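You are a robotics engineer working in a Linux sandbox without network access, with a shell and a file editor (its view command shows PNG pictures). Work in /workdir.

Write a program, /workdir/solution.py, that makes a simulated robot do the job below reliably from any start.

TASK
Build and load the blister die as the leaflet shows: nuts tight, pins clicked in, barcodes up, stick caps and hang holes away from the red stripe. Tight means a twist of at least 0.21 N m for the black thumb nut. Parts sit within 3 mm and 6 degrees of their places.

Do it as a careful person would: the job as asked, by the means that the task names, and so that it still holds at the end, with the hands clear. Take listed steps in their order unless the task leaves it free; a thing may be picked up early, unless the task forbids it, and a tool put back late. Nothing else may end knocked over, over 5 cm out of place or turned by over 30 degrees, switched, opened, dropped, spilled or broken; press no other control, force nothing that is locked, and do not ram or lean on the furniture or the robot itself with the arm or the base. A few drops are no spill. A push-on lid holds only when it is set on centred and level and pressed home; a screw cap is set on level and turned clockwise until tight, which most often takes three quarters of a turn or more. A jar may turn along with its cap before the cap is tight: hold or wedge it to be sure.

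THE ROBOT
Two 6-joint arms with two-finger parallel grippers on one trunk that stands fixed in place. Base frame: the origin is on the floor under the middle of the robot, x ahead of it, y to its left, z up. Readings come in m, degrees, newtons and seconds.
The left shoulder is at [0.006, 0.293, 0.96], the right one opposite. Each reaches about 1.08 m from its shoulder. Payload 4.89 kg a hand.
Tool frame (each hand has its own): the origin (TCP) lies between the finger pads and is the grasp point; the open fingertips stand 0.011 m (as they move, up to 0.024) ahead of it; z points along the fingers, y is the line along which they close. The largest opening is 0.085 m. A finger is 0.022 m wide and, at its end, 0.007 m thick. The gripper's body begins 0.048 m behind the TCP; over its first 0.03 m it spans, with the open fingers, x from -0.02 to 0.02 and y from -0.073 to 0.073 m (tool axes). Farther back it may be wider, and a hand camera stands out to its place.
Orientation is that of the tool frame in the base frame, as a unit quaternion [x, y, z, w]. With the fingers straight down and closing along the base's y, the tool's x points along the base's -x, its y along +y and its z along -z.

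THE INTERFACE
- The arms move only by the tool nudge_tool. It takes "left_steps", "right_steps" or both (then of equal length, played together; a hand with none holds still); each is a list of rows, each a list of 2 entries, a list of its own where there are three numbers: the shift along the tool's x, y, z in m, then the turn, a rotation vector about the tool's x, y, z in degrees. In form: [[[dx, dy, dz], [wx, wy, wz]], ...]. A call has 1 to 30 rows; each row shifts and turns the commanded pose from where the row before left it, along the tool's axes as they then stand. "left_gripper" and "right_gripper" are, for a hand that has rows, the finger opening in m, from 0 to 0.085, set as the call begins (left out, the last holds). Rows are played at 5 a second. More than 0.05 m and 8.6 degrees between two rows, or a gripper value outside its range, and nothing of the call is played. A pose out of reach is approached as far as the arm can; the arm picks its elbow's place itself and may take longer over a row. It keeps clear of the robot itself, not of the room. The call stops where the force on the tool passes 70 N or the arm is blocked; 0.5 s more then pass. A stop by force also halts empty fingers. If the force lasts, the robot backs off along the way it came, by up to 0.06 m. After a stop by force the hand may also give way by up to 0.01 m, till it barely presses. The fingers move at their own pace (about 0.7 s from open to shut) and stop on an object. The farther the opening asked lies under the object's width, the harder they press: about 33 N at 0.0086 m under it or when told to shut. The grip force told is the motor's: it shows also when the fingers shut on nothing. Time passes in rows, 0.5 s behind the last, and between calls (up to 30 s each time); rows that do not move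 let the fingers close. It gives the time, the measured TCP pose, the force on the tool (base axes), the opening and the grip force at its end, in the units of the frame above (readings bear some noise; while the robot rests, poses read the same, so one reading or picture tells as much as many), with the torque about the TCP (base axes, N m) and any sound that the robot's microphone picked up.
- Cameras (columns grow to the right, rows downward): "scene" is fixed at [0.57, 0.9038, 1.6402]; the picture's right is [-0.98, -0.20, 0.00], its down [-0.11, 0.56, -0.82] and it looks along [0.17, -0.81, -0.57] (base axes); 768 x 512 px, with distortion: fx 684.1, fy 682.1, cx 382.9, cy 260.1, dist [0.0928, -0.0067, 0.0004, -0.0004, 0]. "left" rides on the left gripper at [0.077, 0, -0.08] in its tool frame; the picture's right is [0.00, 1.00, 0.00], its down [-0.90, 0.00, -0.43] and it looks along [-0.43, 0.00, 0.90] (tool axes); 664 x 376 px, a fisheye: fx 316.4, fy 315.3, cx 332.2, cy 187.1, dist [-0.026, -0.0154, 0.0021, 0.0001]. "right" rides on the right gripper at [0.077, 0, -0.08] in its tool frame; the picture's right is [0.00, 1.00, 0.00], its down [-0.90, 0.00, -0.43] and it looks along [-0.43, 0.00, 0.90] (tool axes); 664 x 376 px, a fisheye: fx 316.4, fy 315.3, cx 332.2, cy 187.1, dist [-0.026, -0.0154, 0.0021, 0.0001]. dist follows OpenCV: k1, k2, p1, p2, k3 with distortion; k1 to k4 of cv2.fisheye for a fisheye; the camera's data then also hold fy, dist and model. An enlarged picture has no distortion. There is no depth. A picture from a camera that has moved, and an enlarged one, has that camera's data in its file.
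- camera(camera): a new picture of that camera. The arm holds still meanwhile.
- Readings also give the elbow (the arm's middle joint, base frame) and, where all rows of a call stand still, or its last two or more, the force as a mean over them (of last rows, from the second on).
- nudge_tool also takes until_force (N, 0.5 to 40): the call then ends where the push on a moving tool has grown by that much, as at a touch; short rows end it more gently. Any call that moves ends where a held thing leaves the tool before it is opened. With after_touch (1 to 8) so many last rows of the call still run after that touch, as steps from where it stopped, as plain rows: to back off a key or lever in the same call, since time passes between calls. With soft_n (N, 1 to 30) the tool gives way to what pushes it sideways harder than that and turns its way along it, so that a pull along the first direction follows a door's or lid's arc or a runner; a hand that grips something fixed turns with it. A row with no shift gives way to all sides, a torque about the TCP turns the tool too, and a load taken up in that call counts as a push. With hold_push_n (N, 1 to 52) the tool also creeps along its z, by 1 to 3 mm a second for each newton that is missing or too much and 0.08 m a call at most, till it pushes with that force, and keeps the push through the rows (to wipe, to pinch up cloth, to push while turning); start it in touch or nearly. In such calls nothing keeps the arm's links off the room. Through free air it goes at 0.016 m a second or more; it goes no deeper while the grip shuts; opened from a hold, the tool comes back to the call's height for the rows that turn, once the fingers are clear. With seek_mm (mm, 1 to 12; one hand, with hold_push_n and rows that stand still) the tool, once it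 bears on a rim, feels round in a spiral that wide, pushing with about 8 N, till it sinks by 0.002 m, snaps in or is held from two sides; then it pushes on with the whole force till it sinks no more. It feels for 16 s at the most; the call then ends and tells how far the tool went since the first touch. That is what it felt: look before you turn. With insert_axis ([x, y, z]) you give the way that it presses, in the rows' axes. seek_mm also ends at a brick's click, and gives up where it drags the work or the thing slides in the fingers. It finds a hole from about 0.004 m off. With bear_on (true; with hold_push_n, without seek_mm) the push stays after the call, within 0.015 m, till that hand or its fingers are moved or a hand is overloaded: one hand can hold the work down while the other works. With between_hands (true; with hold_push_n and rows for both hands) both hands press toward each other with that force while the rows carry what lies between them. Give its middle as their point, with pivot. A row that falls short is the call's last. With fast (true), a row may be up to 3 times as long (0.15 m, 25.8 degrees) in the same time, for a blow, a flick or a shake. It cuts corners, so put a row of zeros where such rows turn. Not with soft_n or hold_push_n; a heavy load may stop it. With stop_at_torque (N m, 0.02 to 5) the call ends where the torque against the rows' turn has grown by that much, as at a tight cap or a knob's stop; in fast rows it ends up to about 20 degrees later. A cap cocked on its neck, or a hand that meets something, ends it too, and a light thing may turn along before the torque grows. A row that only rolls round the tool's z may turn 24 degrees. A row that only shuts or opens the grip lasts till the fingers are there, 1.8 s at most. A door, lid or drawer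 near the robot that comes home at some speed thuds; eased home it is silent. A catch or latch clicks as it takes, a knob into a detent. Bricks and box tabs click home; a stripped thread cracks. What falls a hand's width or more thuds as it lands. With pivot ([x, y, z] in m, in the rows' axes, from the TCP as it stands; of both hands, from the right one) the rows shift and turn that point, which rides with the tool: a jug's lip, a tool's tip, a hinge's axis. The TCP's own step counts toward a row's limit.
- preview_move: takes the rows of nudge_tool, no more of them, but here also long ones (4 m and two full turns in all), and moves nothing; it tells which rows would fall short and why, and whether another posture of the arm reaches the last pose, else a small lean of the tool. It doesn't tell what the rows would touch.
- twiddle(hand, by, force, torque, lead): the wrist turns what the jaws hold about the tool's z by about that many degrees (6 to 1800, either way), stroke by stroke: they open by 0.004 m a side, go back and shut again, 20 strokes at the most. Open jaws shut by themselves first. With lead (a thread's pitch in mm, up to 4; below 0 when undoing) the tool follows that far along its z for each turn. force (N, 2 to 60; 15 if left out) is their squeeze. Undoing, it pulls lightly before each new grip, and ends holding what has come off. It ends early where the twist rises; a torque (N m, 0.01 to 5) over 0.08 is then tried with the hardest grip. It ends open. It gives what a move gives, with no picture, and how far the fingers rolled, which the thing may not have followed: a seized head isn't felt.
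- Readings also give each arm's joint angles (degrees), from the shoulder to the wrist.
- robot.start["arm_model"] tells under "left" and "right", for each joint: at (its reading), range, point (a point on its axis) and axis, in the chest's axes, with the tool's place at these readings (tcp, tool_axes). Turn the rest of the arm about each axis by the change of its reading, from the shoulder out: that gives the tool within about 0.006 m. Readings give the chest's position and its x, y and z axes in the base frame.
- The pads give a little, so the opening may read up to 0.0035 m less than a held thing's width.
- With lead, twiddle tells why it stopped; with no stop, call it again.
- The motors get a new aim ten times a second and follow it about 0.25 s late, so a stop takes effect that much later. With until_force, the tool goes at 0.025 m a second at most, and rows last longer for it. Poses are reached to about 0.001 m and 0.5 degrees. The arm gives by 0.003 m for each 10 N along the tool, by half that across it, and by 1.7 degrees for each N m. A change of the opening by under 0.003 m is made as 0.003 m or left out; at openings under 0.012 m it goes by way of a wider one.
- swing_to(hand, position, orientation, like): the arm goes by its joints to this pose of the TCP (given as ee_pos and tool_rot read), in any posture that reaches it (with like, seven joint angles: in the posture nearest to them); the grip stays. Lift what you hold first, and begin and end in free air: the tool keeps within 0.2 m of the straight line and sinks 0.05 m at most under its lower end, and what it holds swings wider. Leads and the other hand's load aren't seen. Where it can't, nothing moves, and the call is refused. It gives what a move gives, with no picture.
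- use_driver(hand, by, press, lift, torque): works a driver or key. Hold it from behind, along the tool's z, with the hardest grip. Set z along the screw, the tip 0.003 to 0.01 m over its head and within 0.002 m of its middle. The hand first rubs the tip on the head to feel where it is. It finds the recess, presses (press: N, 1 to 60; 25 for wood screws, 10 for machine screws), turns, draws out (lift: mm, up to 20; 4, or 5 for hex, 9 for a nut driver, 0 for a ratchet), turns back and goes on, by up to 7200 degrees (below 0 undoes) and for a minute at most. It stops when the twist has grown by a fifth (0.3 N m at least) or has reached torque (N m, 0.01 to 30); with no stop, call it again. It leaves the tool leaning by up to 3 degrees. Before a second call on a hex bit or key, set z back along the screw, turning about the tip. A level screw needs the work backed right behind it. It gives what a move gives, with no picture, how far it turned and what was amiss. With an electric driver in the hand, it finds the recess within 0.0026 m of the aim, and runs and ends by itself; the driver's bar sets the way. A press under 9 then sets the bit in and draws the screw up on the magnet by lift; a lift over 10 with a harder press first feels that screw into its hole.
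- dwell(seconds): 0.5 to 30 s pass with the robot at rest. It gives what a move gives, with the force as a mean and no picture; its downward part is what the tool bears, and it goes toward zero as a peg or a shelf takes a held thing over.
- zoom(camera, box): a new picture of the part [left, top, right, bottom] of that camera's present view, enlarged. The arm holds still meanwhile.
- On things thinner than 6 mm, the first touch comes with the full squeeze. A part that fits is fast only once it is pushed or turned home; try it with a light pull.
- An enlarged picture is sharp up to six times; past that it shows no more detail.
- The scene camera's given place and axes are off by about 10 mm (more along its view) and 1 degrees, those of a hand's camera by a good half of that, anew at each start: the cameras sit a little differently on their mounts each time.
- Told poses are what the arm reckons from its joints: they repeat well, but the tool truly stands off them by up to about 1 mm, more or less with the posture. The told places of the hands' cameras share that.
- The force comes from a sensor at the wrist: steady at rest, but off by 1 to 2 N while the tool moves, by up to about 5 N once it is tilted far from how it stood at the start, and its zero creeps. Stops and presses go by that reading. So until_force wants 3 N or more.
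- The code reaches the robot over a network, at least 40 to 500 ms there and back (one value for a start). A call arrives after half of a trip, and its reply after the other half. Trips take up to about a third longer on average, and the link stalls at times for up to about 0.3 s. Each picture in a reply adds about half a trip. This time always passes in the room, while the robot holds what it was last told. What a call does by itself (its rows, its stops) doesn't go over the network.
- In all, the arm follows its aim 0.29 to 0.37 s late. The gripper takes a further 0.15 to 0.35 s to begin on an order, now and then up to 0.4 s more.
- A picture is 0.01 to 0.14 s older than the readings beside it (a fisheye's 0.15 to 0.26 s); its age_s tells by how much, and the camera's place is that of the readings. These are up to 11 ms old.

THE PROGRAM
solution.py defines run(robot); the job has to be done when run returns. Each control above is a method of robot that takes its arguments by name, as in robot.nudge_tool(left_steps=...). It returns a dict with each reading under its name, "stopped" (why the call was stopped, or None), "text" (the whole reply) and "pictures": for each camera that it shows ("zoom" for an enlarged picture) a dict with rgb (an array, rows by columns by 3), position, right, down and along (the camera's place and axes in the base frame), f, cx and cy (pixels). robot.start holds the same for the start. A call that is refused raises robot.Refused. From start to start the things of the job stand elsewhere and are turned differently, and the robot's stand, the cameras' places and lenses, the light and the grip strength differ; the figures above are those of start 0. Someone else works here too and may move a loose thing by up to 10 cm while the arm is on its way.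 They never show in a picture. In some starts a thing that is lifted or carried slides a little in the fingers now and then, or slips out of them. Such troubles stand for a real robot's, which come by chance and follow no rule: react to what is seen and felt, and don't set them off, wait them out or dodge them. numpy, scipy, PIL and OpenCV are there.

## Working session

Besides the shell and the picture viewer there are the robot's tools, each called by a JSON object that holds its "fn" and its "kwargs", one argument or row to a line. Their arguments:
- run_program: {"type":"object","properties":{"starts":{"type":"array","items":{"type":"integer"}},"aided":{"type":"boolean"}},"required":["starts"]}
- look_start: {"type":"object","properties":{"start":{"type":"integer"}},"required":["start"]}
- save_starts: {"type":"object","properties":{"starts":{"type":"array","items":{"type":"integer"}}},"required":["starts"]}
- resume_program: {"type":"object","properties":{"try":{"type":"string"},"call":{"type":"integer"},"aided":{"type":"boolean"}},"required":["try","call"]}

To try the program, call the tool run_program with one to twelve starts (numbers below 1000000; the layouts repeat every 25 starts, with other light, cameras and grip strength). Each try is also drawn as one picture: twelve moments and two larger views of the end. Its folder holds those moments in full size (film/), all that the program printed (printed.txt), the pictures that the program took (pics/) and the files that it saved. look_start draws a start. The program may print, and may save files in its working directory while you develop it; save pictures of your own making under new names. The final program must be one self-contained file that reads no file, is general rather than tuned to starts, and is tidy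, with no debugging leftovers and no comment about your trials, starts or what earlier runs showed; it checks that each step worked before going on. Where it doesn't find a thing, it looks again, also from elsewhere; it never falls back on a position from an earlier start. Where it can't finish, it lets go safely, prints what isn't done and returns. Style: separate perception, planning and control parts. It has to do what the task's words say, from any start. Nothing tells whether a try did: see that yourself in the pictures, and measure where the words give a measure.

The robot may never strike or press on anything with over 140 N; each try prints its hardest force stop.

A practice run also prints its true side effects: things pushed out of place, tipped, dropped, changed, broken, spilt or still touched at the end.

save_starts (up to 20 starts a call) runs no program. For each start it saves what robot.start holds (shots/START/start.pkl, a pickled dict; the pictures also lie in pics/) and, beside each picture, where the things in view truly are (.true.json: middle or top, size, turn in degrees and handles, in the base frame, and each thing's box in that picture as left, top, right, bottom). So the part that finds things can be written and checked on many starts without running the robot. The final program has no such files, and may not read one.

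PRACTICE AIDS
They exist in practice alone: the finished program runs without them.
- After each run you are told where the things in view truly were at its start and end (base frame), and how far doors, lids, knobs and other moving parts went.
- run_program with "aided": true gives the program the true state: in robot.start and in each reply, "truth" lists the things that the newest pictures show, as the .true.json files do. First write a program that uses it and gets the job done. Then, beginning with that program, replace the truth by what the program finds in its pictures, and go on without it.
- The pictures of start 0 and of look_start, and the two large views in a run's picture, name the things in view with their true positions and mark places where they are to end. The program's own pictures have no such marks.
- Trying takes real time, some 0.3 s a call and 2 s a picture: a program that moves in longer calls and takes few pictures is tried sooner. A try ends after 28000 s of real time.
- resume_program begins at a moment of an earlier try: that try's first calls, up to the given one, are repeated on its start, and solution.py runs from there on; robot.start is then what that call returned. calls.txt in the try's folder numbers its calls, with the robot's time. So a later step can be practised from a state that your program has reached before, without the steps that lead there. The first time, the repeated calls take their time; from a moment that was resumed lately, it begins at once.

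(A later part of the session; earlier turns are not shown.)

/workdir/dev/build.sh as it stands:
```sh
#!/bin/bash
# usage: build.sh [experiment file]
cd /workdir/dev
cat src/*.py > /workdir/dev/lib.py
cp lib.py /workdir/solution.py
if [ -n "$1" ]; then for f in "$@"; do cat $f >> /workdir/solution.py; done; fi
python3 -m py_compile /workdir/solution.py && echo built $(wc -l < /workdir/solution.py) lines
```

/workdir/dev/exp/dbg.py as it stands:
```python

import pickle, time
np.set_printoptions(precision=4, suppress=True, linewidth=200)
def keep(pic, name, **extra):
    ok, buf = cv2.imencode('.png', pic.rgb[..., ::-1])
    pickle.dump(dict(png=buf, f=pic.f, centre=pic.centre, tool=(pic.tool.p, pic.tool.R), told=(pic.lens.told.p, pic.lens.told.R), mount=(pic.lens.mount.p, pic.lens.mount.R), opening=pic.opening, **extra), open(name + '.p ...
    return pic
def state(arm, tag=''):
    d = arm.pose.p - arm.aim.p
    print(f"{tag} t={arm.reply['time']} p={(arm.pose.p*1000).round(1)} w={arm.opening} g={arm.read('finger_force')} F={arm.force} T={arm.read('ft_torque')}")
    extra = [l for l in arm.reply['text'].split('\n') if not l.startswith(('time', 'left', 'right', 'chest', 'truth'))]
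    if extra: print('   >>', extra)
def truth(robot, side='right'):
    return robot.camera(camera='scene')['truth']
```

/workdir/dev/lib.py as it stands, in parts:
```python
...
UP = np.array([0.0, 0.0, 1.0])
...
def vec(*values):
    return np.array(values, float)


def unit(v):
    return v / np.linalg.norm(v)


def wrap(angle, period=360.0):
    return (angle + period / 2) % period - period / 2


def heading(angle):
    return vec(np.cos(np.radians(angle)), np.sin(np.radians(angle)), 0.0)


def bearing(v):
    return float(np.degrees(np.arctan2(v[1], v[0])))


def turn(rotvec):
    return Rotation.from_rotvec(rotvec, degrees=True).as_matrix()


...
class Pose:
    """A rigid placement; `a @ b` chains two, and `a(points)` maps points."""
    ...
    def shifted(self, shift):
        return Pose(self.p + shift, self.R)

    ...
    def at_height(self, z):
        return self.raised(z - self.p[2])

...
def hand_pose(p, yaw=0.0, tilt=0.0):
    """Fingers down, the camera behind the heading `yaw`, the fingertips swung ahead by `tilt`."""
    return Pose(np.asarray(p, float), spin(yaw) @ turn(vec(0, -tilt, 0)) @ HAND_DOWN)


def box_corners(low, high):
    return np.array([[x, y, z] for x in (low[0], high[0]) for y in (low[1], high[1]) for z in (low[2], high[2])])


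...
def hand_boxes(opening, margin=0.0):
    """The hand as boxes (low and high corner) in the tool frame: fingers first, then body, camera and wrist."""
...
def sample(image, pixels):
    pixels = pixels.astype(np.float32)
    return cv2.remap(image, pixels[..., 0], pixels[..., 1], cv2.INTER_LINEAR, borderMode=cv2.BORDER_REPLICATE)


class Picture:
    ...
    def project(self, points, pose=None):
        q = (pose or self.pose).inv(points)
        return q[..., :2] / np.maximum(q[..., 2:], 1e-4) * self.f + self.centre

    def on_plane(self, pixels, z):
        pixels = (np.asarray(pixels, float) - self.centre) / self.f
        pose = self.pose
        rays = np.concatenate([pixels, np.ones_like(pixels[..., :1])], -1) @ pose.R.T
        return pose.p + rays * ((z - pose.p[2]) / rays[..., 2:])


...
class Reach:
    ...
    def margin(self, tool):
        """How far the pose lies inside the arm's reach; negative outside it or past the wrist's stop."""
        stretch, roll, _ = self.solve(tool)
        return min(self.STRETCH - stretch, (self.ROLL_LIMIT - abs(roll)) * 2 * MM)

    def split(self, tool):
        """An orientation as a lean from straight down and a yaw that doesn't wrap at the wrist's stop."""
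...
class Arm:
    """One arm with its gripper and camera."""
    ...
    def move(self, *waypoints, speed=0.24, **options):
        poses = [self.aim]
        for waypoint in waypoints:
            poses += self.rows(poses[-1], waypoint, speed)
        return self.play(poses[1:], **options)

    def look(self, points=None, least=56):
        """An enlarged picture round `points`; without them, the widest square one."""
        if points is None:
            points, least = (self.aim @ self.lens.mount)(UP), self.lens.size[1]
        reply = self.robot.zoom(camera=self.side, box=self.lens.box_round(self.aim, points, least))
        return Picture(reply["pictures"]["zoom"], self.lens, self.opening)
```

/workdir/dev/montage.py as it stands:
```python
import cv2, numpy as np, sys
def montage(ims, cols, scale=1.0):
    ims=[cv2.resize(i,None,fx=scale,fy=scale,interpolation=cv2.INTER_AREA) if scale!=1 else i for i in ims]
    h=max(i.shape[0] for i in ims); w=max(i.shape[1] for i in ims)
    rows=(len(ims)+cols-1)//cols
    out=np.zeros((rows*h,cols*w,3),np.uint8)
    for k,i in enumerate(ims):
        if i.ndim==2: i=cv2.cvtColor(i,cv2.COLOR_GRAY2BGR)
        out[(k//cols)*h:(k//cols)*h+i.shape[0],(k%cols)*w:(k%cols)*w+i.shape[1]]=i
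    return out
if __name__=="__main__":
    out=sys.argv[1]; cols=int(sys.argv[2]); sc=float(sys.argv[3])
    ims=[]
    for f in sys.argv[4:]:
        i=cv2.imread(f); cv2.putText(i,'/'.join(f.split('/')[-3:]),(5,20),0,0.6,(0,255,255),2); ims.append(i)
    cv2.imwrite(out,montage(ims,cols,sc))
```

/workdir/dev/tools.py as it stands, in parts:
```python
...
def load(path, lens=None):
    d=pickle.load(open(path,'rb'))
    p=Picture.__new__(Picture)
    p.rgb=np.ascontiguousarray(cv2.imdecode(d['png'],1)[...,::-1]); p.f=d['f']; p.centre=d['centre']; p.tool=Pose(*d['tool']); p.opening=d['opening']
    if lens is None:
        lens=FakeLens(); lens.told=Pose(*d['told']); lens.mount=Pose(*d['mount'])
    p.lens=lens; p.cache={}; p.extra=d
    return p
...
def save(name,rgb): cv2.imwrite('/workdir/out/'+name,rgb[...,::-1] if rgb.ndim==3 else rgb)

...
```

View /workdir/out/leaf.png

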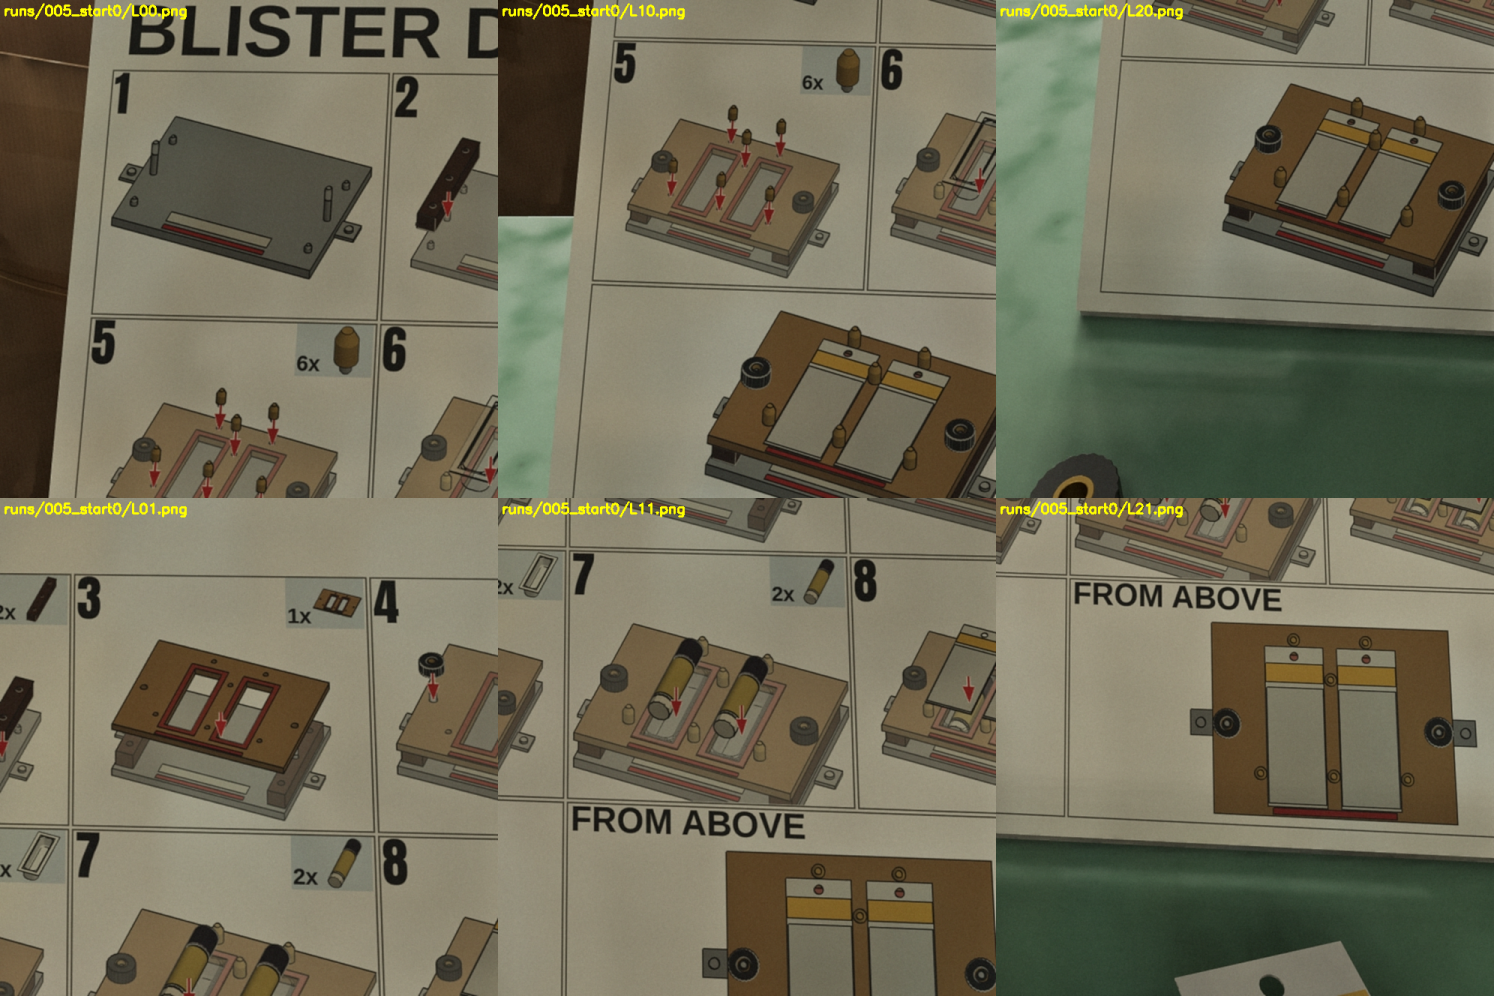

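View /workdir/out/survey.png

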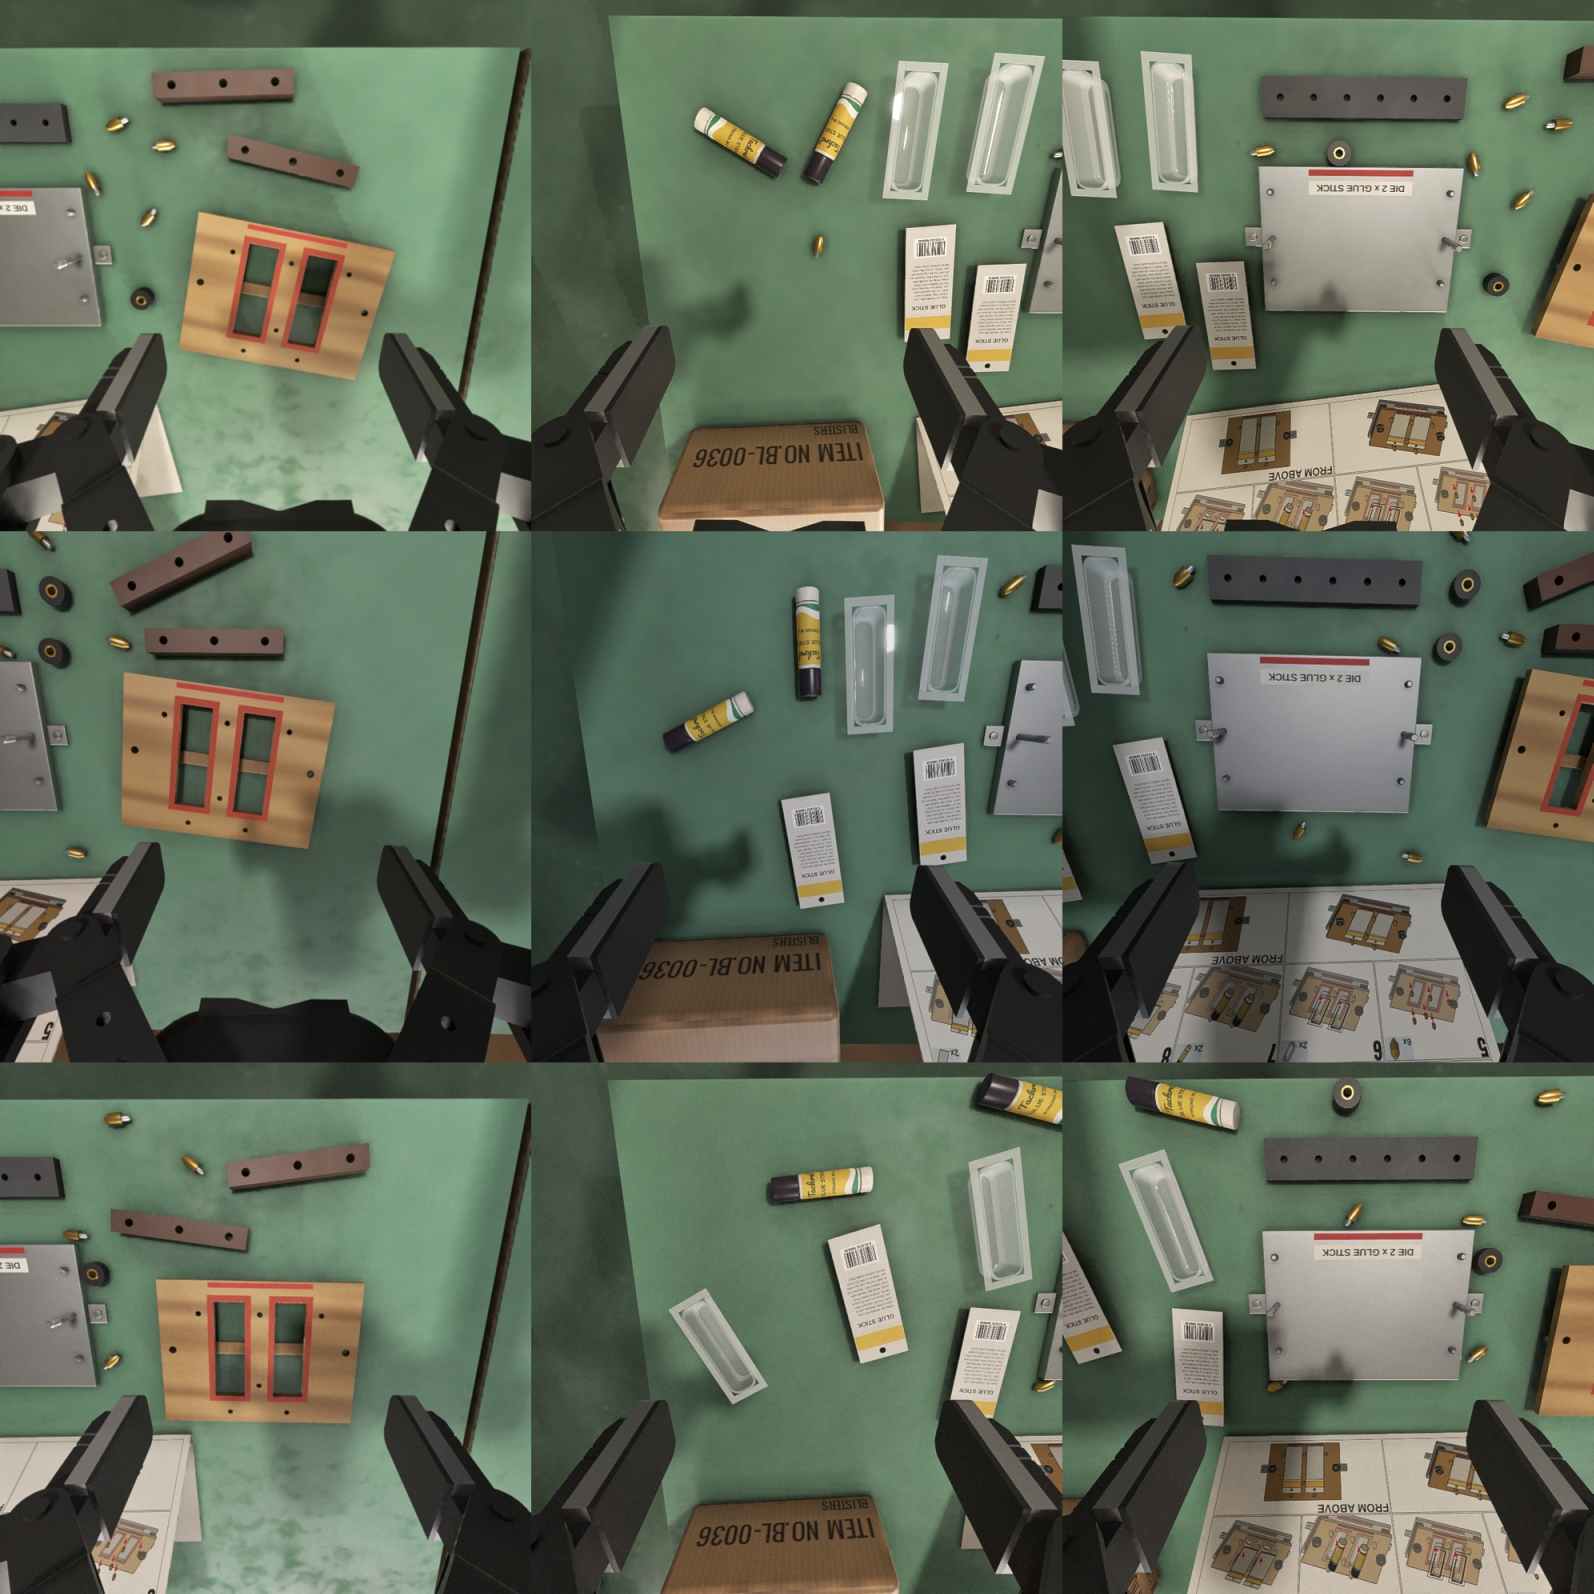

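```bash
cd /workdir; cat > dev/exp/data1.py <<'E'
def stripe(pic, z, region):
    im=cv2.GaussianBlur(pic.rgb,(0,0),1).astype(float)+4
    m=((im[...,0]>1.6*im[...,1])&(im[...,0]>1.45*im[...,2])).astype(np.uint8)
    n,lab=cv2.connectedComponents(m); best=None
    for i in range(1,n):
        v,u=np.nonzero(lab==i)
        if len(u)<150: continue
        P=pic.on_plane(np.stack([u,v],1),z)[:,:2]; c=P.mean(0); w,V=np.linalg.eigh(np.cov(P.T)); size=np.sqrt(12*w)
        if size[0]<0.012 and 0.09<size[1]<0.15 and region[0]<c[1]<region[1] and c[0]<0.95:
            best=(c,wrap(bearing(V[:,0]),180))
    return best
def lowest(T): return min(T(box_corners(*b))[:,2].min() for b in hand_boxes(0.085))
def view(arm,target,yaw,slant,dist):
    out=unit((target-arm.reach.base)*vec(1,1,0))
    for lean in range(0,60,5):
        T=Pose(vec(0,0,0),turn(np.cross(-UP,out)*lean)@hand_pose([0,0,0],yaw,slant).R)
        T=T.shifted(target-(T@arm.lens.mount)(UP*dist))
        if arm.reach.margin(T)>0.01 and lowest(T)>0.83: return T
def hover(arm,c,yaw,top):
    for tilt in (0,10,20,30):
        for y in sorted((wrap(yaw),wrap(yaw+180)),key=abs):
            for t in (tilt,-tilt):
                G=hand_pose(vec(c[0],c[1],top+0.07),y,t)
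                if arm.reach.margin(G)>0.005: return G
def run(robot):
    L, R = Arm(robot, 'left'), Arm(robot, 'right')
    T={(t['name'],tuple(t['centre'])):t for t in robot.camera(camera='scene')['truth']+robot.start['truth']}
    L.move(hand_pose([0.5,0.42,1.05]))
    for i,(x,y,t) in enumerate([(0.82,-0.64,-10),(0.82,-0.42,-10),(0.66,-0.42,-10),(0.9,-0.25,8),(0.66,-0.15,-10),(0.82,-0.2,-10)]):
        R.move(hand_pose([x,y,1.04],0,t), rest=1); p=keep(R.look(),f'sr{i}')
    c,yaw=stripe(p,0.752,(-0.4,-0.05)); B=vec(*c,0.752)+0.04*heading(yaw); print('die',c+0.0782*heading(yaw)[:2],yaw)
    views=[(0,-20,0.34),(0,0,0.23),(80,0,0.23),(80,-10,0.32),(150,0,0.28),(-100,-10,0.32),(-100,0,0.23)]
    for k,(yw,t,d) in enumerate(views):
        V=view(R,B,yw,t,d)
        if V is None: print('skipR',k); continue
        R.move(V,rest=2); keep(R.look(),f'cr{k}',B=B,yaw=yaw)
    todo=[]
    for k,t in enumerate(sorted(T.values(),key=lambda t:-t['centre'][1])):
        name=t['name'].split()[-1]; yaw=t['yaw']+(0 if name=='pin' else 90); c=np.array(t['centre'])
        G=hover(R,c,yaw,t['foot_top_z'][1])
        if G is None: todo.append((k,t,name,yaw,c)); continue
        R.move(R.aim.at_height(max(R.aim.p[2],0.87)),G.at_height(0.87),G,rest=2)
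        keep(R.look(),f'h_{name}{k}',truth=t)
        if name in('pin','nut'): keep(R.look(c+box_corners(-0.03*np.ones(3),0.03*np.ones(3))*vec(1,1,0)),f'z_{name}{k}',truth=t)
    R.move(R.aim.at_height(0.95),hand_pose([0.5,-0.55,1.05]))
    for i,(x,y,t) in enumerate([(0.66,0.14,-10),(0.9,0.12,8),(0.82,0.14,-10)]):
        L.move(hand_pose([x,y,1.04],0,t), rest=1); keep(L.look(),f'sl{i}')
    for k,(yw,t,d) in enumerate(views):
        V=view(L,B,yw-40,t,d+0.03)
        if V is None: print('skipL',k); continue
        L.move(V,rest=2); keep(L.look(),f'cl{k}',B=B,yaw=yaw)
    L.move(L.aim.at_height(0.98))
    for k,t,name,yaw,c in todo:
        G=hover(L,c,yaw,t['foot_top_z'][1])
        if G is None: print('nobody',name,c,yaw); continue
        L.move(L.aim.at_height(max(L.aim.p[2],0.87)),G.at_height(0.87),G,rest=2)
        keep(L.look(),f'g_{name}{k}',truth=t)
    L.move(L.aim.at_height(0.95))
    print('t',L.reply['time'])
E
dev/build.sh exp/dbg.py exp/data1.py; df -h /workdir | tail -1
```

```text
built 571 lines
/dev/vda        252G  1.7G   80G   3% /
```

{"fn": "run_program", "kwargs": {
  "starts": [25,26,27,28,29,30],
  "aided": true
}}

```text
start 25: the program ran to its end; ended at 129 s after 92 calls; force stops 0; side effects: none; picture: runs/010_start25/film.png
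truly, at the start (base frame, m): nest board middle [0.942, 0.107, 0.765], turned -98.0 degrees; riser bar middle [0.671, 0.084, 0.752], turned -11.0 degrees; trial blister middle [0.755, -0.412, 0.755], turned -88.0 degrees; trial glue stick middle [0.688, -0.733, 0.752], turned 140.0 degrees; trial card middle [0.982, -0.338, 0.758], turned -78.0 degrees; riser bar middle [0.777, 0.094, 0.752], turned -168.0 degrees; trial blister middle [0.72, -0.588, 0.755], turned 18.0 degrees; trial glue stick middle [0.907, -0.65, 0.752], turned 134.0 degrees; trial card middle [0.918, -0.485, 0.758], turned -62.0 degrees; guide pin middle [0.676, -0.031, 0.746], turned 145.0 degrees; guide pin middle [0.787, -0.332, 0.746], turned 34.0 degrees; guide pin middle [0.647, -0.344, 0.746], turned 108.0 degrees; guide pin middle [0.754, -0.107, 0.746], turned -105.0 degrees; guide pin middle [0.729, -0.065, 0.746], turned 152.0 degrees; guide pin middle [0.994, -0.184, 0.746], turned 170.0 degrees; black thumb nut middle [0.797, -0.015, 0.748], turned 172.0 degrees
truly, at the end (base frame, m): nest board middle [0.942, 0.107, 0.765], turned -98.0 degrees; riser bar middle [0.671, 0.084, 0.752], turned -11.0 degrees; trial blister middle [0.755, -0.412, 0.755], turned -88.0 degrees; trial glue stick middle [0.688, -0.733, 0.752], turned 140.0 degrees; trial card middle [0.982, -0.338, 0.758], turned -78.0 degrees; riser bar middle [0.777, 0.094, 0.752], turned -168.0 degrees; trial blister middle [0.72, -0.588, 0.755], turned 18.0 degrees; trial glue stick middle [0.907, -0.65, 0.752], turned 134.0 degrees; trial card middle [0.918, -0.485, 0.758], turned -62.0 degrees; guide pin middle [0.676, -0.031, 0.746], turned 145.0 degrees; guide pin middle [0.787, -0.332, 0.746], turned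 34.0 degrees; guide pin middle [0.647, -0.344, 0.746], turned 108.0 degrees; guide pin middle [0.754, -0.107, 0.746], turned -105.0 degrees; guide pin middle [0.729, -0.065, 0.746], turned 152.0 degrees; guide pin middle [0.994, -0.184, 0.746], turned 170.0 degrees; black thumb nut middle [0.797, -0.015, 0.748], turned 172.0 degrees
die [ 0.855 -0.199] -0.07301088830581648
t 129.1

start 26: the program ran to its end; ended at 152 s after 92 calls; force stops 0; side effects: none; picture: runs/010_start26/film.png
truly, at the start (base frame, m): nest board middle [0.91, 0.158, 0.765], turned -101.0 degrees; riser bar middle [0.664, 0.093, 0.752], turned -179.0 degrees; trial blister middle [0.732, -0.403, 0.755], turned -93.0 degrees; trial glue stick middle [0.739, -0.578, 0.752], turned -116.0 degrees; trial card middle [0.959, -0.365, 0.758], turned -87.0 degrees; riser bar middle [0.743, 0.168, 0.752], turned -13.0 degrees; trial blister middle [0.739, -0.496, 0.755], turned -92.0 degrees; trial glue stick middle [0.748, -0.681, 0.752], turned -30.0 degrees; trial card middle [0.913, -0.454, 0.758], turned -85.0 degrees; guide pin middle [0.724, 0.019, 0.746], turned 95.0 degrees; guide pin middle [0.767, -0.069, 0.746], turned -159.0 degrees; guide pin middle [0.807, -0.006, 0.746], turned -42.0 degrees; guide pin middle [0.755, -0.313, 0.746], turned 100.0 degrees; guide pin middle [0.7, -0.032, 0.746], turned -67.0 degrees; guide pin middle [0.866, -0.592, 0.746], turned 169.0 degrees; black thumb nut middle [0.757, -0.226, 0.748], turned -94.0 degrees
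truly, at the end (base frame, m): nest board middle [0.91, 0.158, 0.765], turned -101.0 degrees; riser bar middle [0.664, 0.093, 0.752], turned -179.0 degrees; trial blister middle [0.732, -0.403, 0.755], turned -93.0 degrees; trial glue stick middle [0.739, -0.578, 0.752], turned -116.0 degrees; trial card middle [0.959, -0.365, 0.758], turned -87.0 degrees; riser bar middle [0.743, 0.168, 0.752], turned -13.0 degrees; trial blister middle [0.739, -0.496, 0.755], turned -92.0 degrees; trial glue stick middle [0.748, -0.681, 0.752], turned -30.0 degrees; trial card middle [0.913, -0.454, 0.758], turned -85.0 degrees; guide pin middle [0.724, 0.019, 0.746], turned 95.0 degrees; guide pin middle [0.767, -0.069, 0.746], turned -159.0 degrees; guide pin middle [0.807, -0.006, 0.746], turned -42.0 degrees; guide pin middle [0.755, -0.313, 0.746], turned 100.0 degrees; guide pin middle [0.7, -0.032, 0.746], turned -67.0 degrees; guide pin middle [0.866, -0.592, 0.746], turned 169.0 degrees; black thumb nut middle [0.757, -0.226, 0.748], turned -94.0 degrees
die [ 0.8458 -0.1956] 0.4323035663640553
t 152.2

start 27: the program ran to its end; ended at 131 s after 92 calls; force stops 0; side effects: none; picture: runs/010_start27/film.png
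truly, at the start (base frame, m): nest board middle [0.838, 0.086, 0.765], turned -97.0 degrees; riser bar middle [0.627, 0.047, 0.752], turned 23.0 degrees; trial blister middle [0.7, -0.458, 0.755], turned -92.0 degrees; trial glue stick middle [0.712, -0.603, 0.752], turned -86.0 degrees; trial card middle [0.891, -0.438, 0.758], turned -80.0 degrees; riser bar middle [0.7, 0.08, 0.752], turned 0.0 degrees; trial blister middle [0.736, -0.539, 0.755], turned -85.0 degrees; trial glue stick middle [0.795, -0.715, 0.752], turned -152.0 degrees; trial card middle [0.953, -0.59, 0.758], turned -80.0 degrees; guide pin middle [0.963, -0.122, 0.746], turned 76.0 degrees; guide pin middle [0.699, -0.033, 0.746], turned 75.0 degrees; guide pin middle [0.599, -0.103, 0.746], turned -130.0 degrees; guide pin middle [0.928, -0.268, 0.746], turned -27.0 degrees; guide pin middle [0.646, -0.387, 0.746], turned -50.0 degrees; guide pin middle [0.709, -0.168, 0.746], turned 155.0 degrees; black thumb nut middle [0.711, -0.105, 0.748], turned 45.0 degrees
truly, at the end (base frame, m): nest board middle [0.838, 0.086, 0.765], turned -97.0 degrees; riser bar middle [0.627, 0.047, 0.752], turned 23.0 degrees; trial blister middle [0.7, -0.458, 0.755], turned -92.0 degrees; trial glue stick middle [0.712, -0.603, 0.752], turned -86.0 degrees; trial card middle [0.891, -0.438, 0.758], turned -80.0 degrees; riser bar middle [0.7, 0.08, 0.752], turned 0.0 degrees; trial blister middle [0.736, -0.539, 0.755], turned -85.0 degrees; trial glue stick middle [0.795, -0.715, 0.752], turned -152.0 degrees; trial card middle [0.953, -0.59, 0.758], turned -80.0 degrees; guide pin middle [0.963, -0.122, 0.746], turned 76.0 degrees; guide pin middle [0.699, -0.033, 0.746], turned 75.0 degrees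; guide pin middle [0.599, -0.103, 0.746], turned -130.0 degrees; guide pin middle [0.928, -0.268, 0.746], turned -27.0 degrees; guide pin middle [0.646, -0.387, 0.746], turned -50.0 degrees; guide pin middle [0.709, -0.168, 0.746], turned 155.0 degrees; black thumb nut middle [0.711, -0.105, 0.748], turned 45.0 degrees
die [ 0.8058 -0.2581] -0.3391878661009855
t 130.6

start 28: the program ran to its end; ended at 156 s after 92 calls; force stops 0; side effects: none; picture: runs/010_start28/film.png
truly, at the start (base frame, m): nest board middle [0.902, 0.131, 0.765], turned -91.0 degrees; riser bar middle [0.691, 0.172, 0.752], turned 7.0 degrees; trial blister middle [0.765, -0.412, 0.755], turned -74.0 degrees; trial glue stick middle [0.648, -0.388, 0.752], turned 167.0 degrees; trial card middle [0.934, -0.402, 0.758], turned -95.0 degrees; riser bar middle [0.755, 0.043, 0.752], turned -8.0 degrees; trial blister middle [0.903, -0.714, 0.755], turned 119.0 degrees; trial glue stick middle [0.724, -0.598, 0.752], turned -174.0 degrees; trial card middle [0.845, -0.542, 0.758], turned -73.0 degrees; guide pin middle [0.643, -0.018, 0.746], turned -85.0 degrees; guide pin middle [0.761, -0.082, 0.746], turned 177.0 degrees; guide pin middle [0.959, -0.31, 0.746], turned -56.0 degrees; guide pin middle [0.687, 0.059, 0.746], turned -126.0 degrees; guide pin middle [0.918, -0.062, 0.746], turned 131.0 degrees; guide pin middle [0.755, -0.217, 0.746], turned 141.0 degrees; black thumb nut middle [0.805, -0.064, 0.748], turned -174.0 degrees
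truly, at the end (base frame, m): nest board middle [0.902, 0.131, 0.765], turned -91.0 degrees; riser bar middle [0.691, 0.172, 0.752], turned 7.0 degrees; trial blister middle [0.765, -0.412, 0.755], turned -74.0 degrees; trial glue stick middle [0.648, -0.388, 0.752], turned 167.0 degrees; trial card middle [0.934, -0.402, 0.758], turned -95.0 degrees; riser bar middle [0.755, 0.043, 0.752], turned -8.0 degrees; trial blister middle [0.903, -0.714, 0.755], turned 119.0 degrees; trial glue stick middle [0.724, -0.598, 0.752], turned -174.0 degrees; trial card middle [0.845, -0.542, 0.758], turned -73.0 degrees; guide pin middle [0.643, -0.018, 0.746], turned -85.0 degrees; guide pin middle [0.761, -0.082, 0.746], turned 177.0 degrees; guide pin middle [0.959, -0.31, 0.746], turned -56.0 degrees; guide pin middle [0.687, 0.059, 0.746], turned -126.0 degrees; guide pin middle [0.918, -0.062, 0.746], turned 131.0 degrees; guide pin middle [0.755, -0.217, 0.746], turned 141.0 degrees; black thumb nut middle [0.805, -0.064, 0.748], turned -174.0 degrees
die [ 0.8515 -0.2069] 0.11600676462069259
t 156.0

start 29: the program ran to its end; ended at 133 s after 89 calls; force stops 0; side effects: none; picture: runs/010_start29/film.png
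truly, at the start (base frame, m): nest board middle [0.869, 0.079, 0.765], turned -90.0 degrees; riser bar middle [0.645, 0.086, 0.752], turned -169.0 degrees; trial blister middle [0.669, -0.423, 0.755], turned 84.0 degrees; trial glue stick middle [0.895, -0.734, 0.752], turned 158.0 degrees; trial card middle [0.896, -0.498, 0.758], turned -93.0 degrees; riser bar middle [0.721, 0.136, 0.752], turned 4.0 degrees; trial blister middle [0.704, -0.557, 0.755], turned -90.0 degrees; trial glue stick middle [0.744, -0.764, 0.752], turned -162.0 degrees; trial card middle [0.879, -0.625, 0.758], turned -80.0 degrees; guide pin middle [0.583, -0.152, 0.746], turned -41.0 degrees; guide pin middle [0.652, -0.039, 0.746], turned 33.0 degrees; guide pin middle [0.777, -0.46, 0.746], turned -71.0 degrees; guide pin middle [0.733, -0.048, 0.746], turned 76.0 degrees; guide pin middle [0.849, -0.405, 0.746], turned 4.0 degrees; guide pin middle [0.99, -0.238, 0.746], turned -70.0 degrees; black thumb nut middle [0.707, -0.143, 0.748], turned 59.0 degrees
truly, at the end (base frame, m): nest board middle [0.869, 0.079, 0.765], turned -90.0 degrees; riser bar middle [0.645, 0.086, 0.752], turned -169.0 degrees; trial blister middle [0.669, -0.423, 0.755], turned 84.0 degrees; trial glue stick middle [0.895, -0.734, 0.752], turned 158.0 degrees; trial card middle [0.896, -0.498, 0.758], turned -93.0 degrees; riser bar middle [0.721, 0.136, 0.752], turned 4.0 degrees; trial blister middle [0.704, -0.557, 0.755], turned -90.0 degrees; trial glue stick middle [0.744, -0.764, 0.752], turned -162.0 degrees; trial card middle [0.879, -0.625, 0.758], turned -80.0 degrees; guide pin middle [0.583, -0.152, 0.746], turned -41.0 degrees; guide pin middle [0.652, -0.039, 0.746], turned 33.0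 degrees; guide pin middle [0.777, -0.46, 0.746], turned -71.0 degrees; guide pin middle [0.733, -0.048, 0.746], turned 76.0 degrees; guide pin middle [0.849, -0.405, 0.746], turned 4.0 degrees; guide pin middle [0.99, -0.238, 0.746], turned -70.0 degrees; black thumb nut middle [0.707, -0.143, 0.748], turned 59.0 degrees
die [ 0.7995 -0.2514] 0.5258721926586531
nobody pin [ 0.99  -0.238  0.746] -70.0
t 132.9

start 30: the program ran to its end; ended at 129 s after 92 calls; force stops 0; side effects: none; picture: runs/010_start30/film.png
truly, at the start (base frame, m): nest board middle [0.89, 0.103, 0.765], turned -116.0 degrees; riser bar middle [0.64, 0.08, 0.752], turned 0.0 degrees; trial blister middle [0.668, -0.471, 0.755], turned -89.0 degrees; trial glue stick middle [0.719, -0.584, 0.752], turned -16.0 degrees; trial card middle [0.935, -0.487, 0.758], turned -100.0 degrees; riser bar middle [0.903, -0.083, 0.752], turned -87.0 degrees; trial blister middle [0.878, -0.751, 0.755], turned 107.0 degrees; trial glue stick middle [0.712, -0.399, 0.752], turned -90.0 degrees; trial card middle [0.957, -0.601, 0.758], turned -73.0 degrees; guide pin middle [0.696, -0.179, 0.746], turned 55.0 degrees; guide pin middle [0.691, 0.121, 0.746], turned 40.0 degrees; guide pin middle [0.946, -0.306, 0.746], turned 109.0 degrees; guide pin middle [0.705, -0.231, 0.746], turned -104.0 degrees; guide pin middle [0.669, -0.087, 0.746], turned 163.0 degrees; guide pin middle [0.61, -0.415, 0.746], turned -127.0 degrees; black thumb nut middle [0.704, 0.03, 0.748], turned 75.0 degrees
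truly, at the end (base frame, m): nest board middle [0.89, 0.103, 0.765], turned -116.0 degrees; riser bar middle [0.64, 0.08, 0.752], turned 0.0 degrees; trial blister middle [0.668, -0.471, 0.755], turned -89.0 degrees; trial glue stick middle [0.719, -0.584, 0.752], turned -16.0 degrees; trial card middle [0.935, -0.487, 0.758], turned -100.0 degrees; riser bar middle [0.903, -0.083, 0.752], turned -87.0 degrees; trial blister middle [0.878, -0.751, 0.755], turned 107.0 degrees; trial glue stick middle [0.712, -0.399, 0.752], turned -90.0 degrees; trial card middle [0.957, -0.601, 0.758], turned -73.0 degrees; guide pin middle [0.696, -0.179, 0.746], turned 55.0 degrees; guide pin middle [0.691, 0.121, 0.746], turned 40.0 degrees; guide pin middle [0.705, -0.231, 0.746], turned -104.0 degrees; guide pin middle [0.669, -0.087, 0.746], turned 163.0 degrees; guide pin middle [0.61, -0.415, 0.746], turned -127.0 degrees; black thumb nut middle [0.704, 0.03, 0.748], turned 75.0 degrees; black thumb nut middle [0.605, -0.103, 0.748], turned -154.0 degrees
die [ 0.8079 -0.2537] -0.1972029778179376
t 128.8
```

```bash
cd /workdir; ls runs/010_start27 | tr '\n' ' '; python3 - <<'E'
import sys; sys.path.insert(0,'dev')
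from tools import *
def sheet(name,files,cols,scale):
    ims=[cv2.resize(load(f).rgb,None,fx=scale,fy=scale,interpolation=cv2.INTER_AREA) for f in files]
    h,w=ims[0].shape[:2]; ims=[cv2.resize(i,(w,h)) for i in ims]
    while len(ims)%cols: ims.append(ims[0]*0)
    save(name,np.vstack([np.hstack(ims[i:i+cols]) for i in range(0,len(ims),cols)]))
sheet('a.png',sorted(glob.glob('runs/010_start27/h_*.pk')),5,0.48)
sheet('b.png',sorted(glob.glob('runs/010_start*/z_*.pk'))[:35],7,0.34)
E
```

```text
calls.txt cl0.pk cl1.pk cl2.pk cl3.pk cl4.pk cl5.pk cl6.pk cr0.pk cr1.pk cr2.pk cr3.pk cr4.pk cr5.pk cr6.pk film film.png h_bar1.pk h_bar2.pk h_blister11.pk h_blister12.pk h_board0.pk h_card10.pk h_card13.pk h_nut5.pk h_pin3.pk h_pin4.pk h_pin6.pk h_pin7.pk h_pin8.pk h_pin9.pk h_stick14.pk h_stick15.pk pics printed.txt sl0.pk sl1.pk sl2.pk solution.py sr0.pk sr1.pk sr2.pk sr3.pk sr4.pk sr5.pk z_nut5.pk z_pin3.pk z_pin4.pk z_pin6.pk z_pin7.pk z_pin8.pk z_pin9.pk 
```

View /workdir/out/a.png

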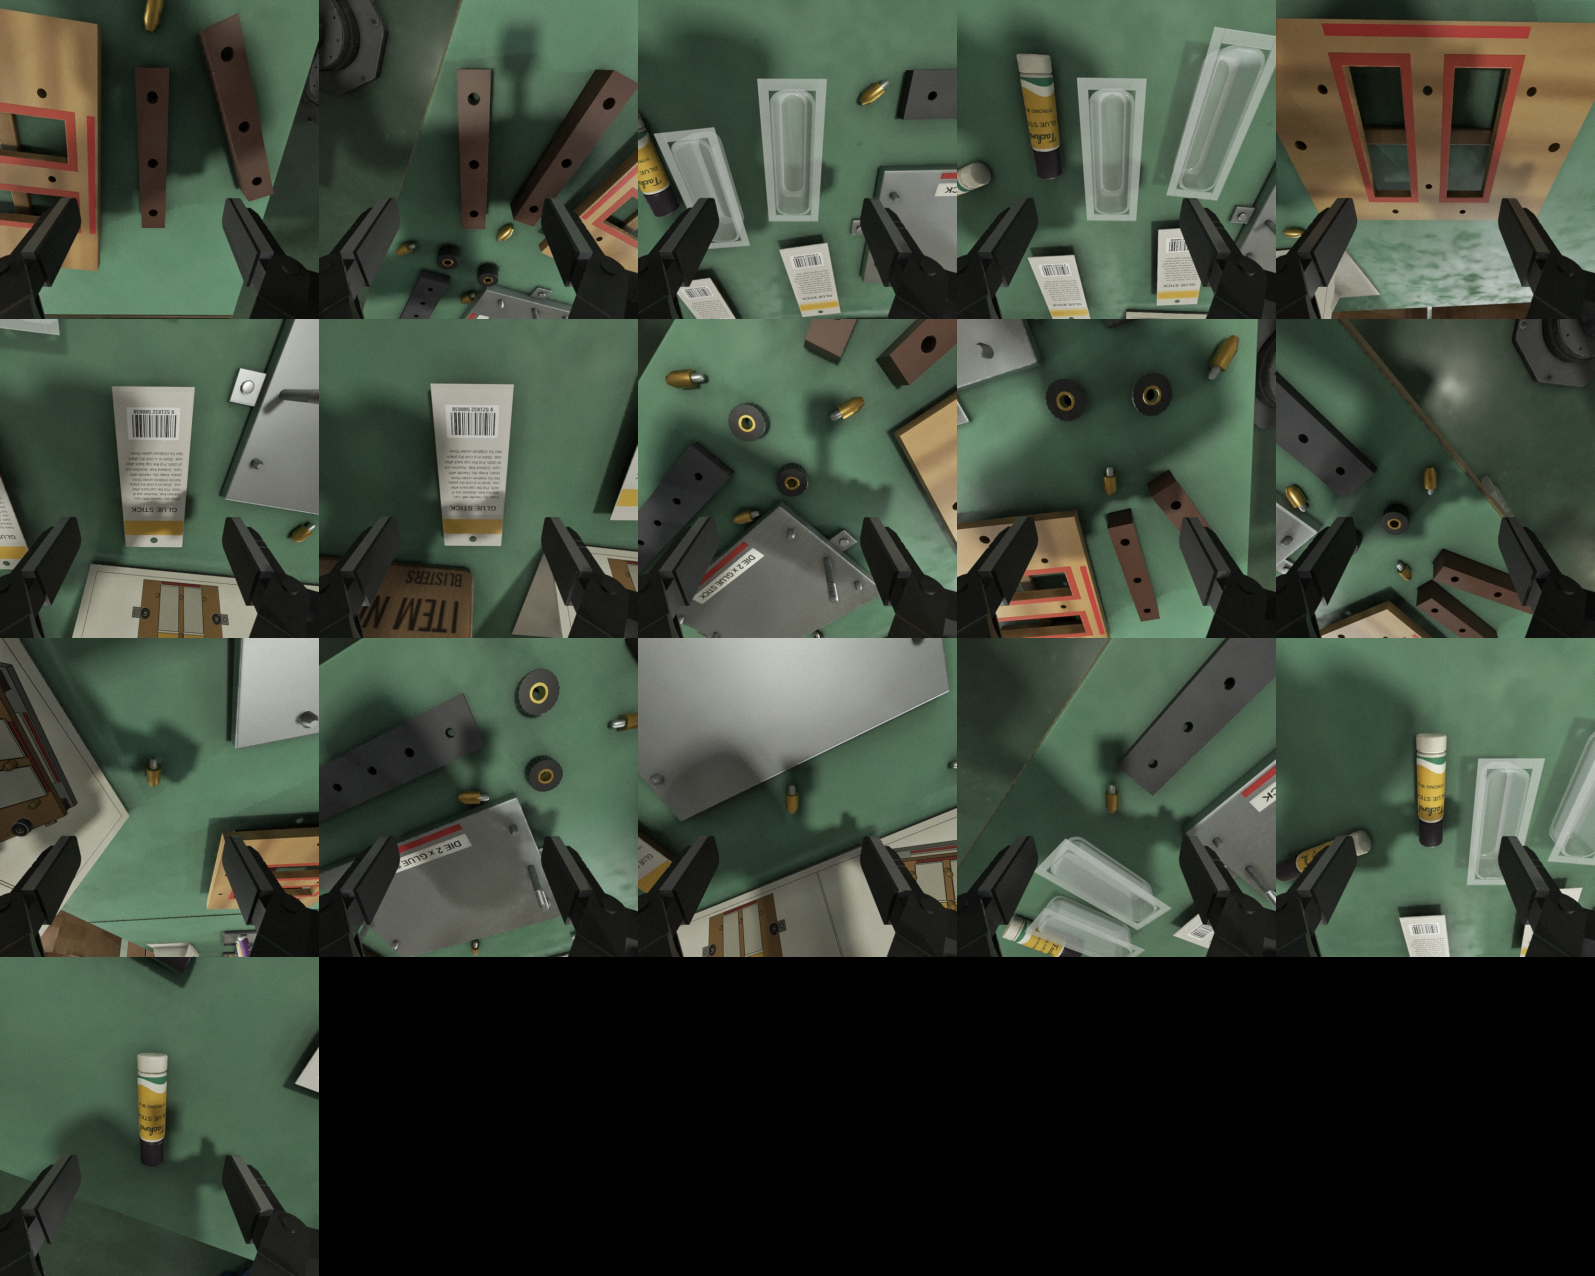

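View /workdir/out/b.png

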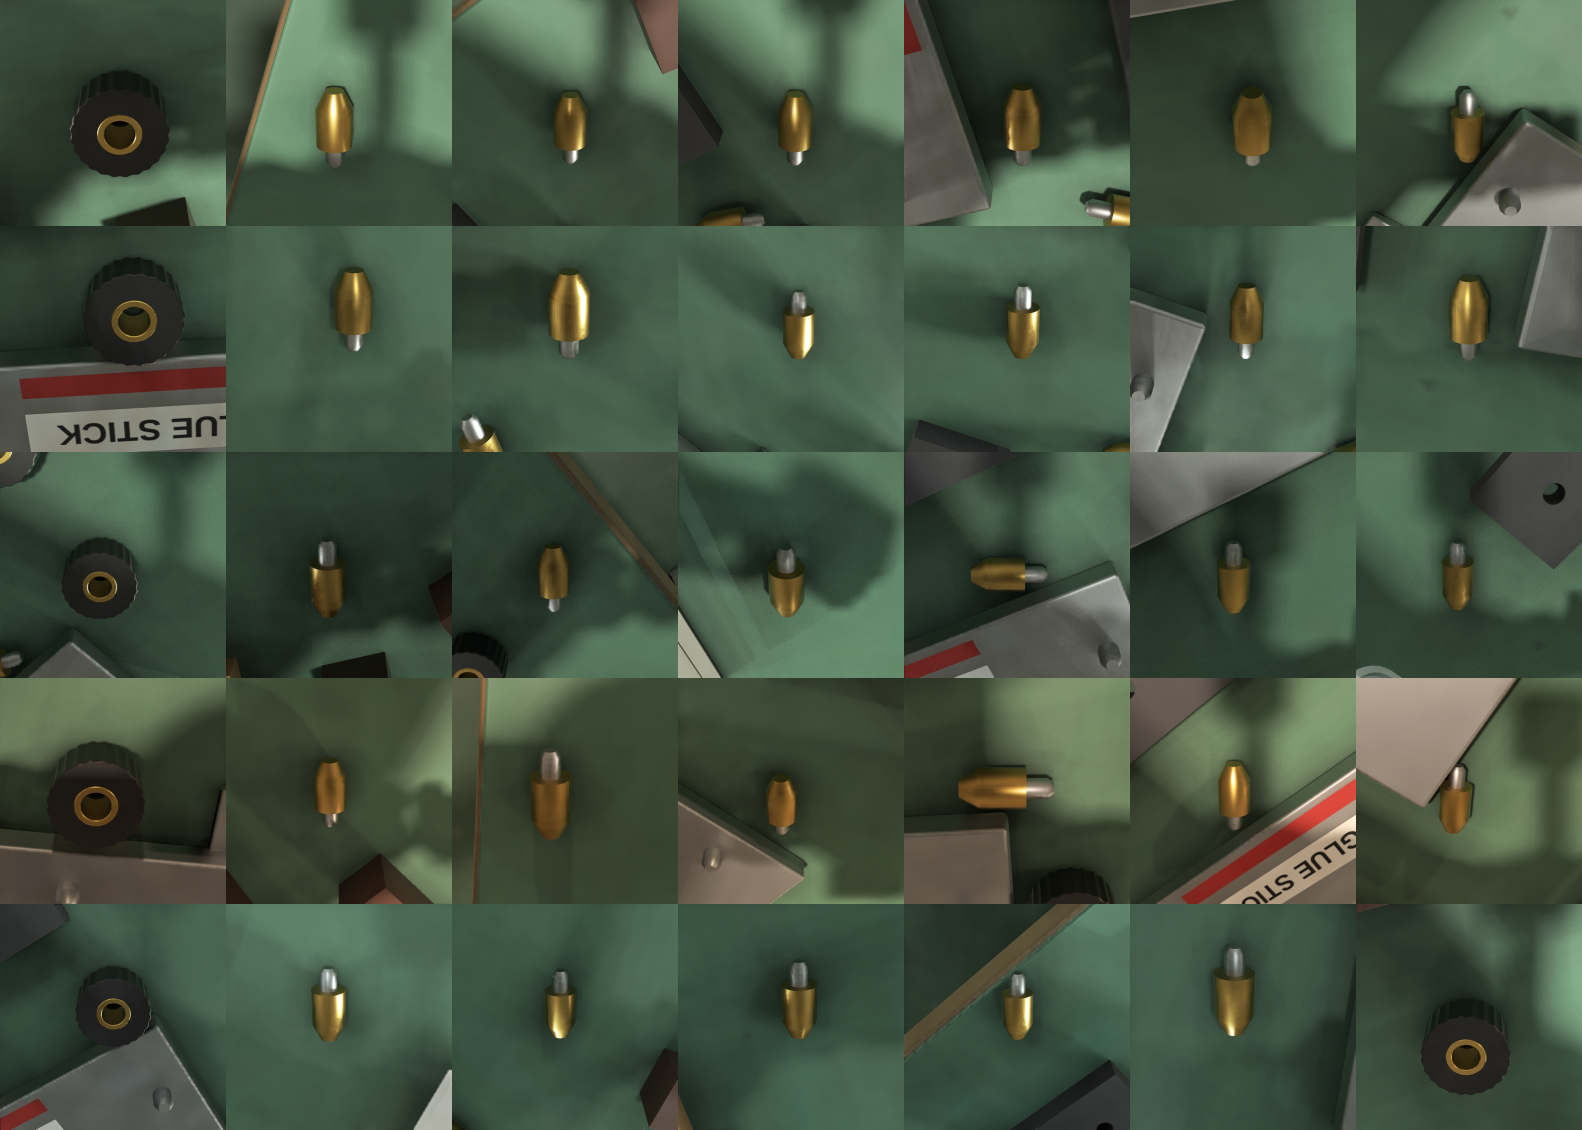

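```bash
cd /workdir; python3 - <<'E'
import sys; sys.path.insert(0,'dev')
from tools import *
die={25:(.855,-.199),26:(.8458,-.1956),27:(.8058,-.2581),28:(.8515,-.2069),29:(.7995,-.2514),30:(.8079,-.2537)}
for s in die:
    for n in ('sr5','sr0','sl2'):
        p=load(f'runs/010_start{s}/{n}.pk'); im=cv2.GaussianBlur(p.rgb.astype(np.float32),(0,0),2)[60:420,40:-40].reshape(-1,3)+1
        a,b=np.log(im[:,0]/im[:,1]),np.log(im[:,2]/im[:,1])
        H,xe,ye=np.histogram2d(a,b,bins=100,range=[[-1,1],[-1,1]]); H=cv2.GaussianBlur(H,(0,0),1); i,j=np.unravel_index(H.argmax(),H.shape)
        g=im[a<np.median(a)]
        lab=''
        if n=='sr5':
            P=np.array([[die[s][0]-0.066+dx,die[s][1]+y,0.752] for y in np.arange(-0.05,0.05,0.002) for dx in (-.004,0,.004)]); c=sample(p.rgb.astype(np.float32),p.project(P)[None])[0]; c=c[c.sum(1)>np.percentile(c.sum(1),70)].mean(0); lab=f'label {c.round()} {np.log(c[0]/c[1]):.2f} {np.log(c[2]/c[1]):.2f}'
        print(s,n,'mode %.2f %.2f'%(xe[i]+.01,ye[j]+.01),'greener half %.2f %.2f'%tuple(np.median(np.log(g[:,[0,2]]/g[:,1:2]),0)),'G',np.median(g[:,1]).round(),lab)
E
```

```text
25 sr5 mode -0.25 -0.23 greener half -0.25 -0.24 G 145.0 label [231. 225. 213.] 0.03 -0.06
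25 sr0 mode -0.25 -0.25 greener half -0.25 -0.25 G 144.0 
25 sl2 mode -0.27 -0.19 greener half -0.28 -0.20 G 120.0 
26 sr5 mode -0.29 -0.25 greener half -0.30 -0.24 G 96.0 label [190. 191. 179.] -0.01 -0.06
26 sr0 mode -0.29 -0.25 greener half -0.29 -0.25 G 104.0 
26 sl2 mode -0.23 -0.27 greener half -0.23 -0.28 G 114.0 
27 sr5 mode -0.29 -0.25 greener half -0.29 -0.24 G 107.0 label [202. 202. 190.] -0.00 -0.06
27 sr0 mode -0.29 -0.25 greener half -0.30 -0.25 G 113.0 
27 sl2 mode -0.33 -0.21 greener half -0.33 -0.22 G 120.0 
28 sr5 mode -0.15 -0.31 greener half -0.15 -0.31 G 145.0 label [255. 237. 214.] 0.07 -0.10
28 sr0 mode -0.15 -0.31 greener half -0.16 -0.31 G 135.0 
28 sl2 mode -0.21 -0.25 greener half -0.22 -0.26 G 124.0 
29 sr5 mode -0.33 -0.21 greener half -0.32 -0.21 G 94.0 label [188. 193. 185.] -0.03 -0.05
29 sr0 mode -0.31 -0.21 greener half -0.32 -0.22 G 111.0 
29 sl2 mode -0.27 -0.23 greener half -0.27 -0.24 G 149.0 
30 sr5 mode -0.25 -0.23 greener half -0.25 -0.23 G 155.0 label [255. 255. 251.] 0.00 -0.01
30 sr0 mode -0.25 -0.23 greener half -0.27 -0.24 G 147.0 
30 sl2 mode -0.27 -0.19 greener half -0.27 -0.18 G 163.0 
```

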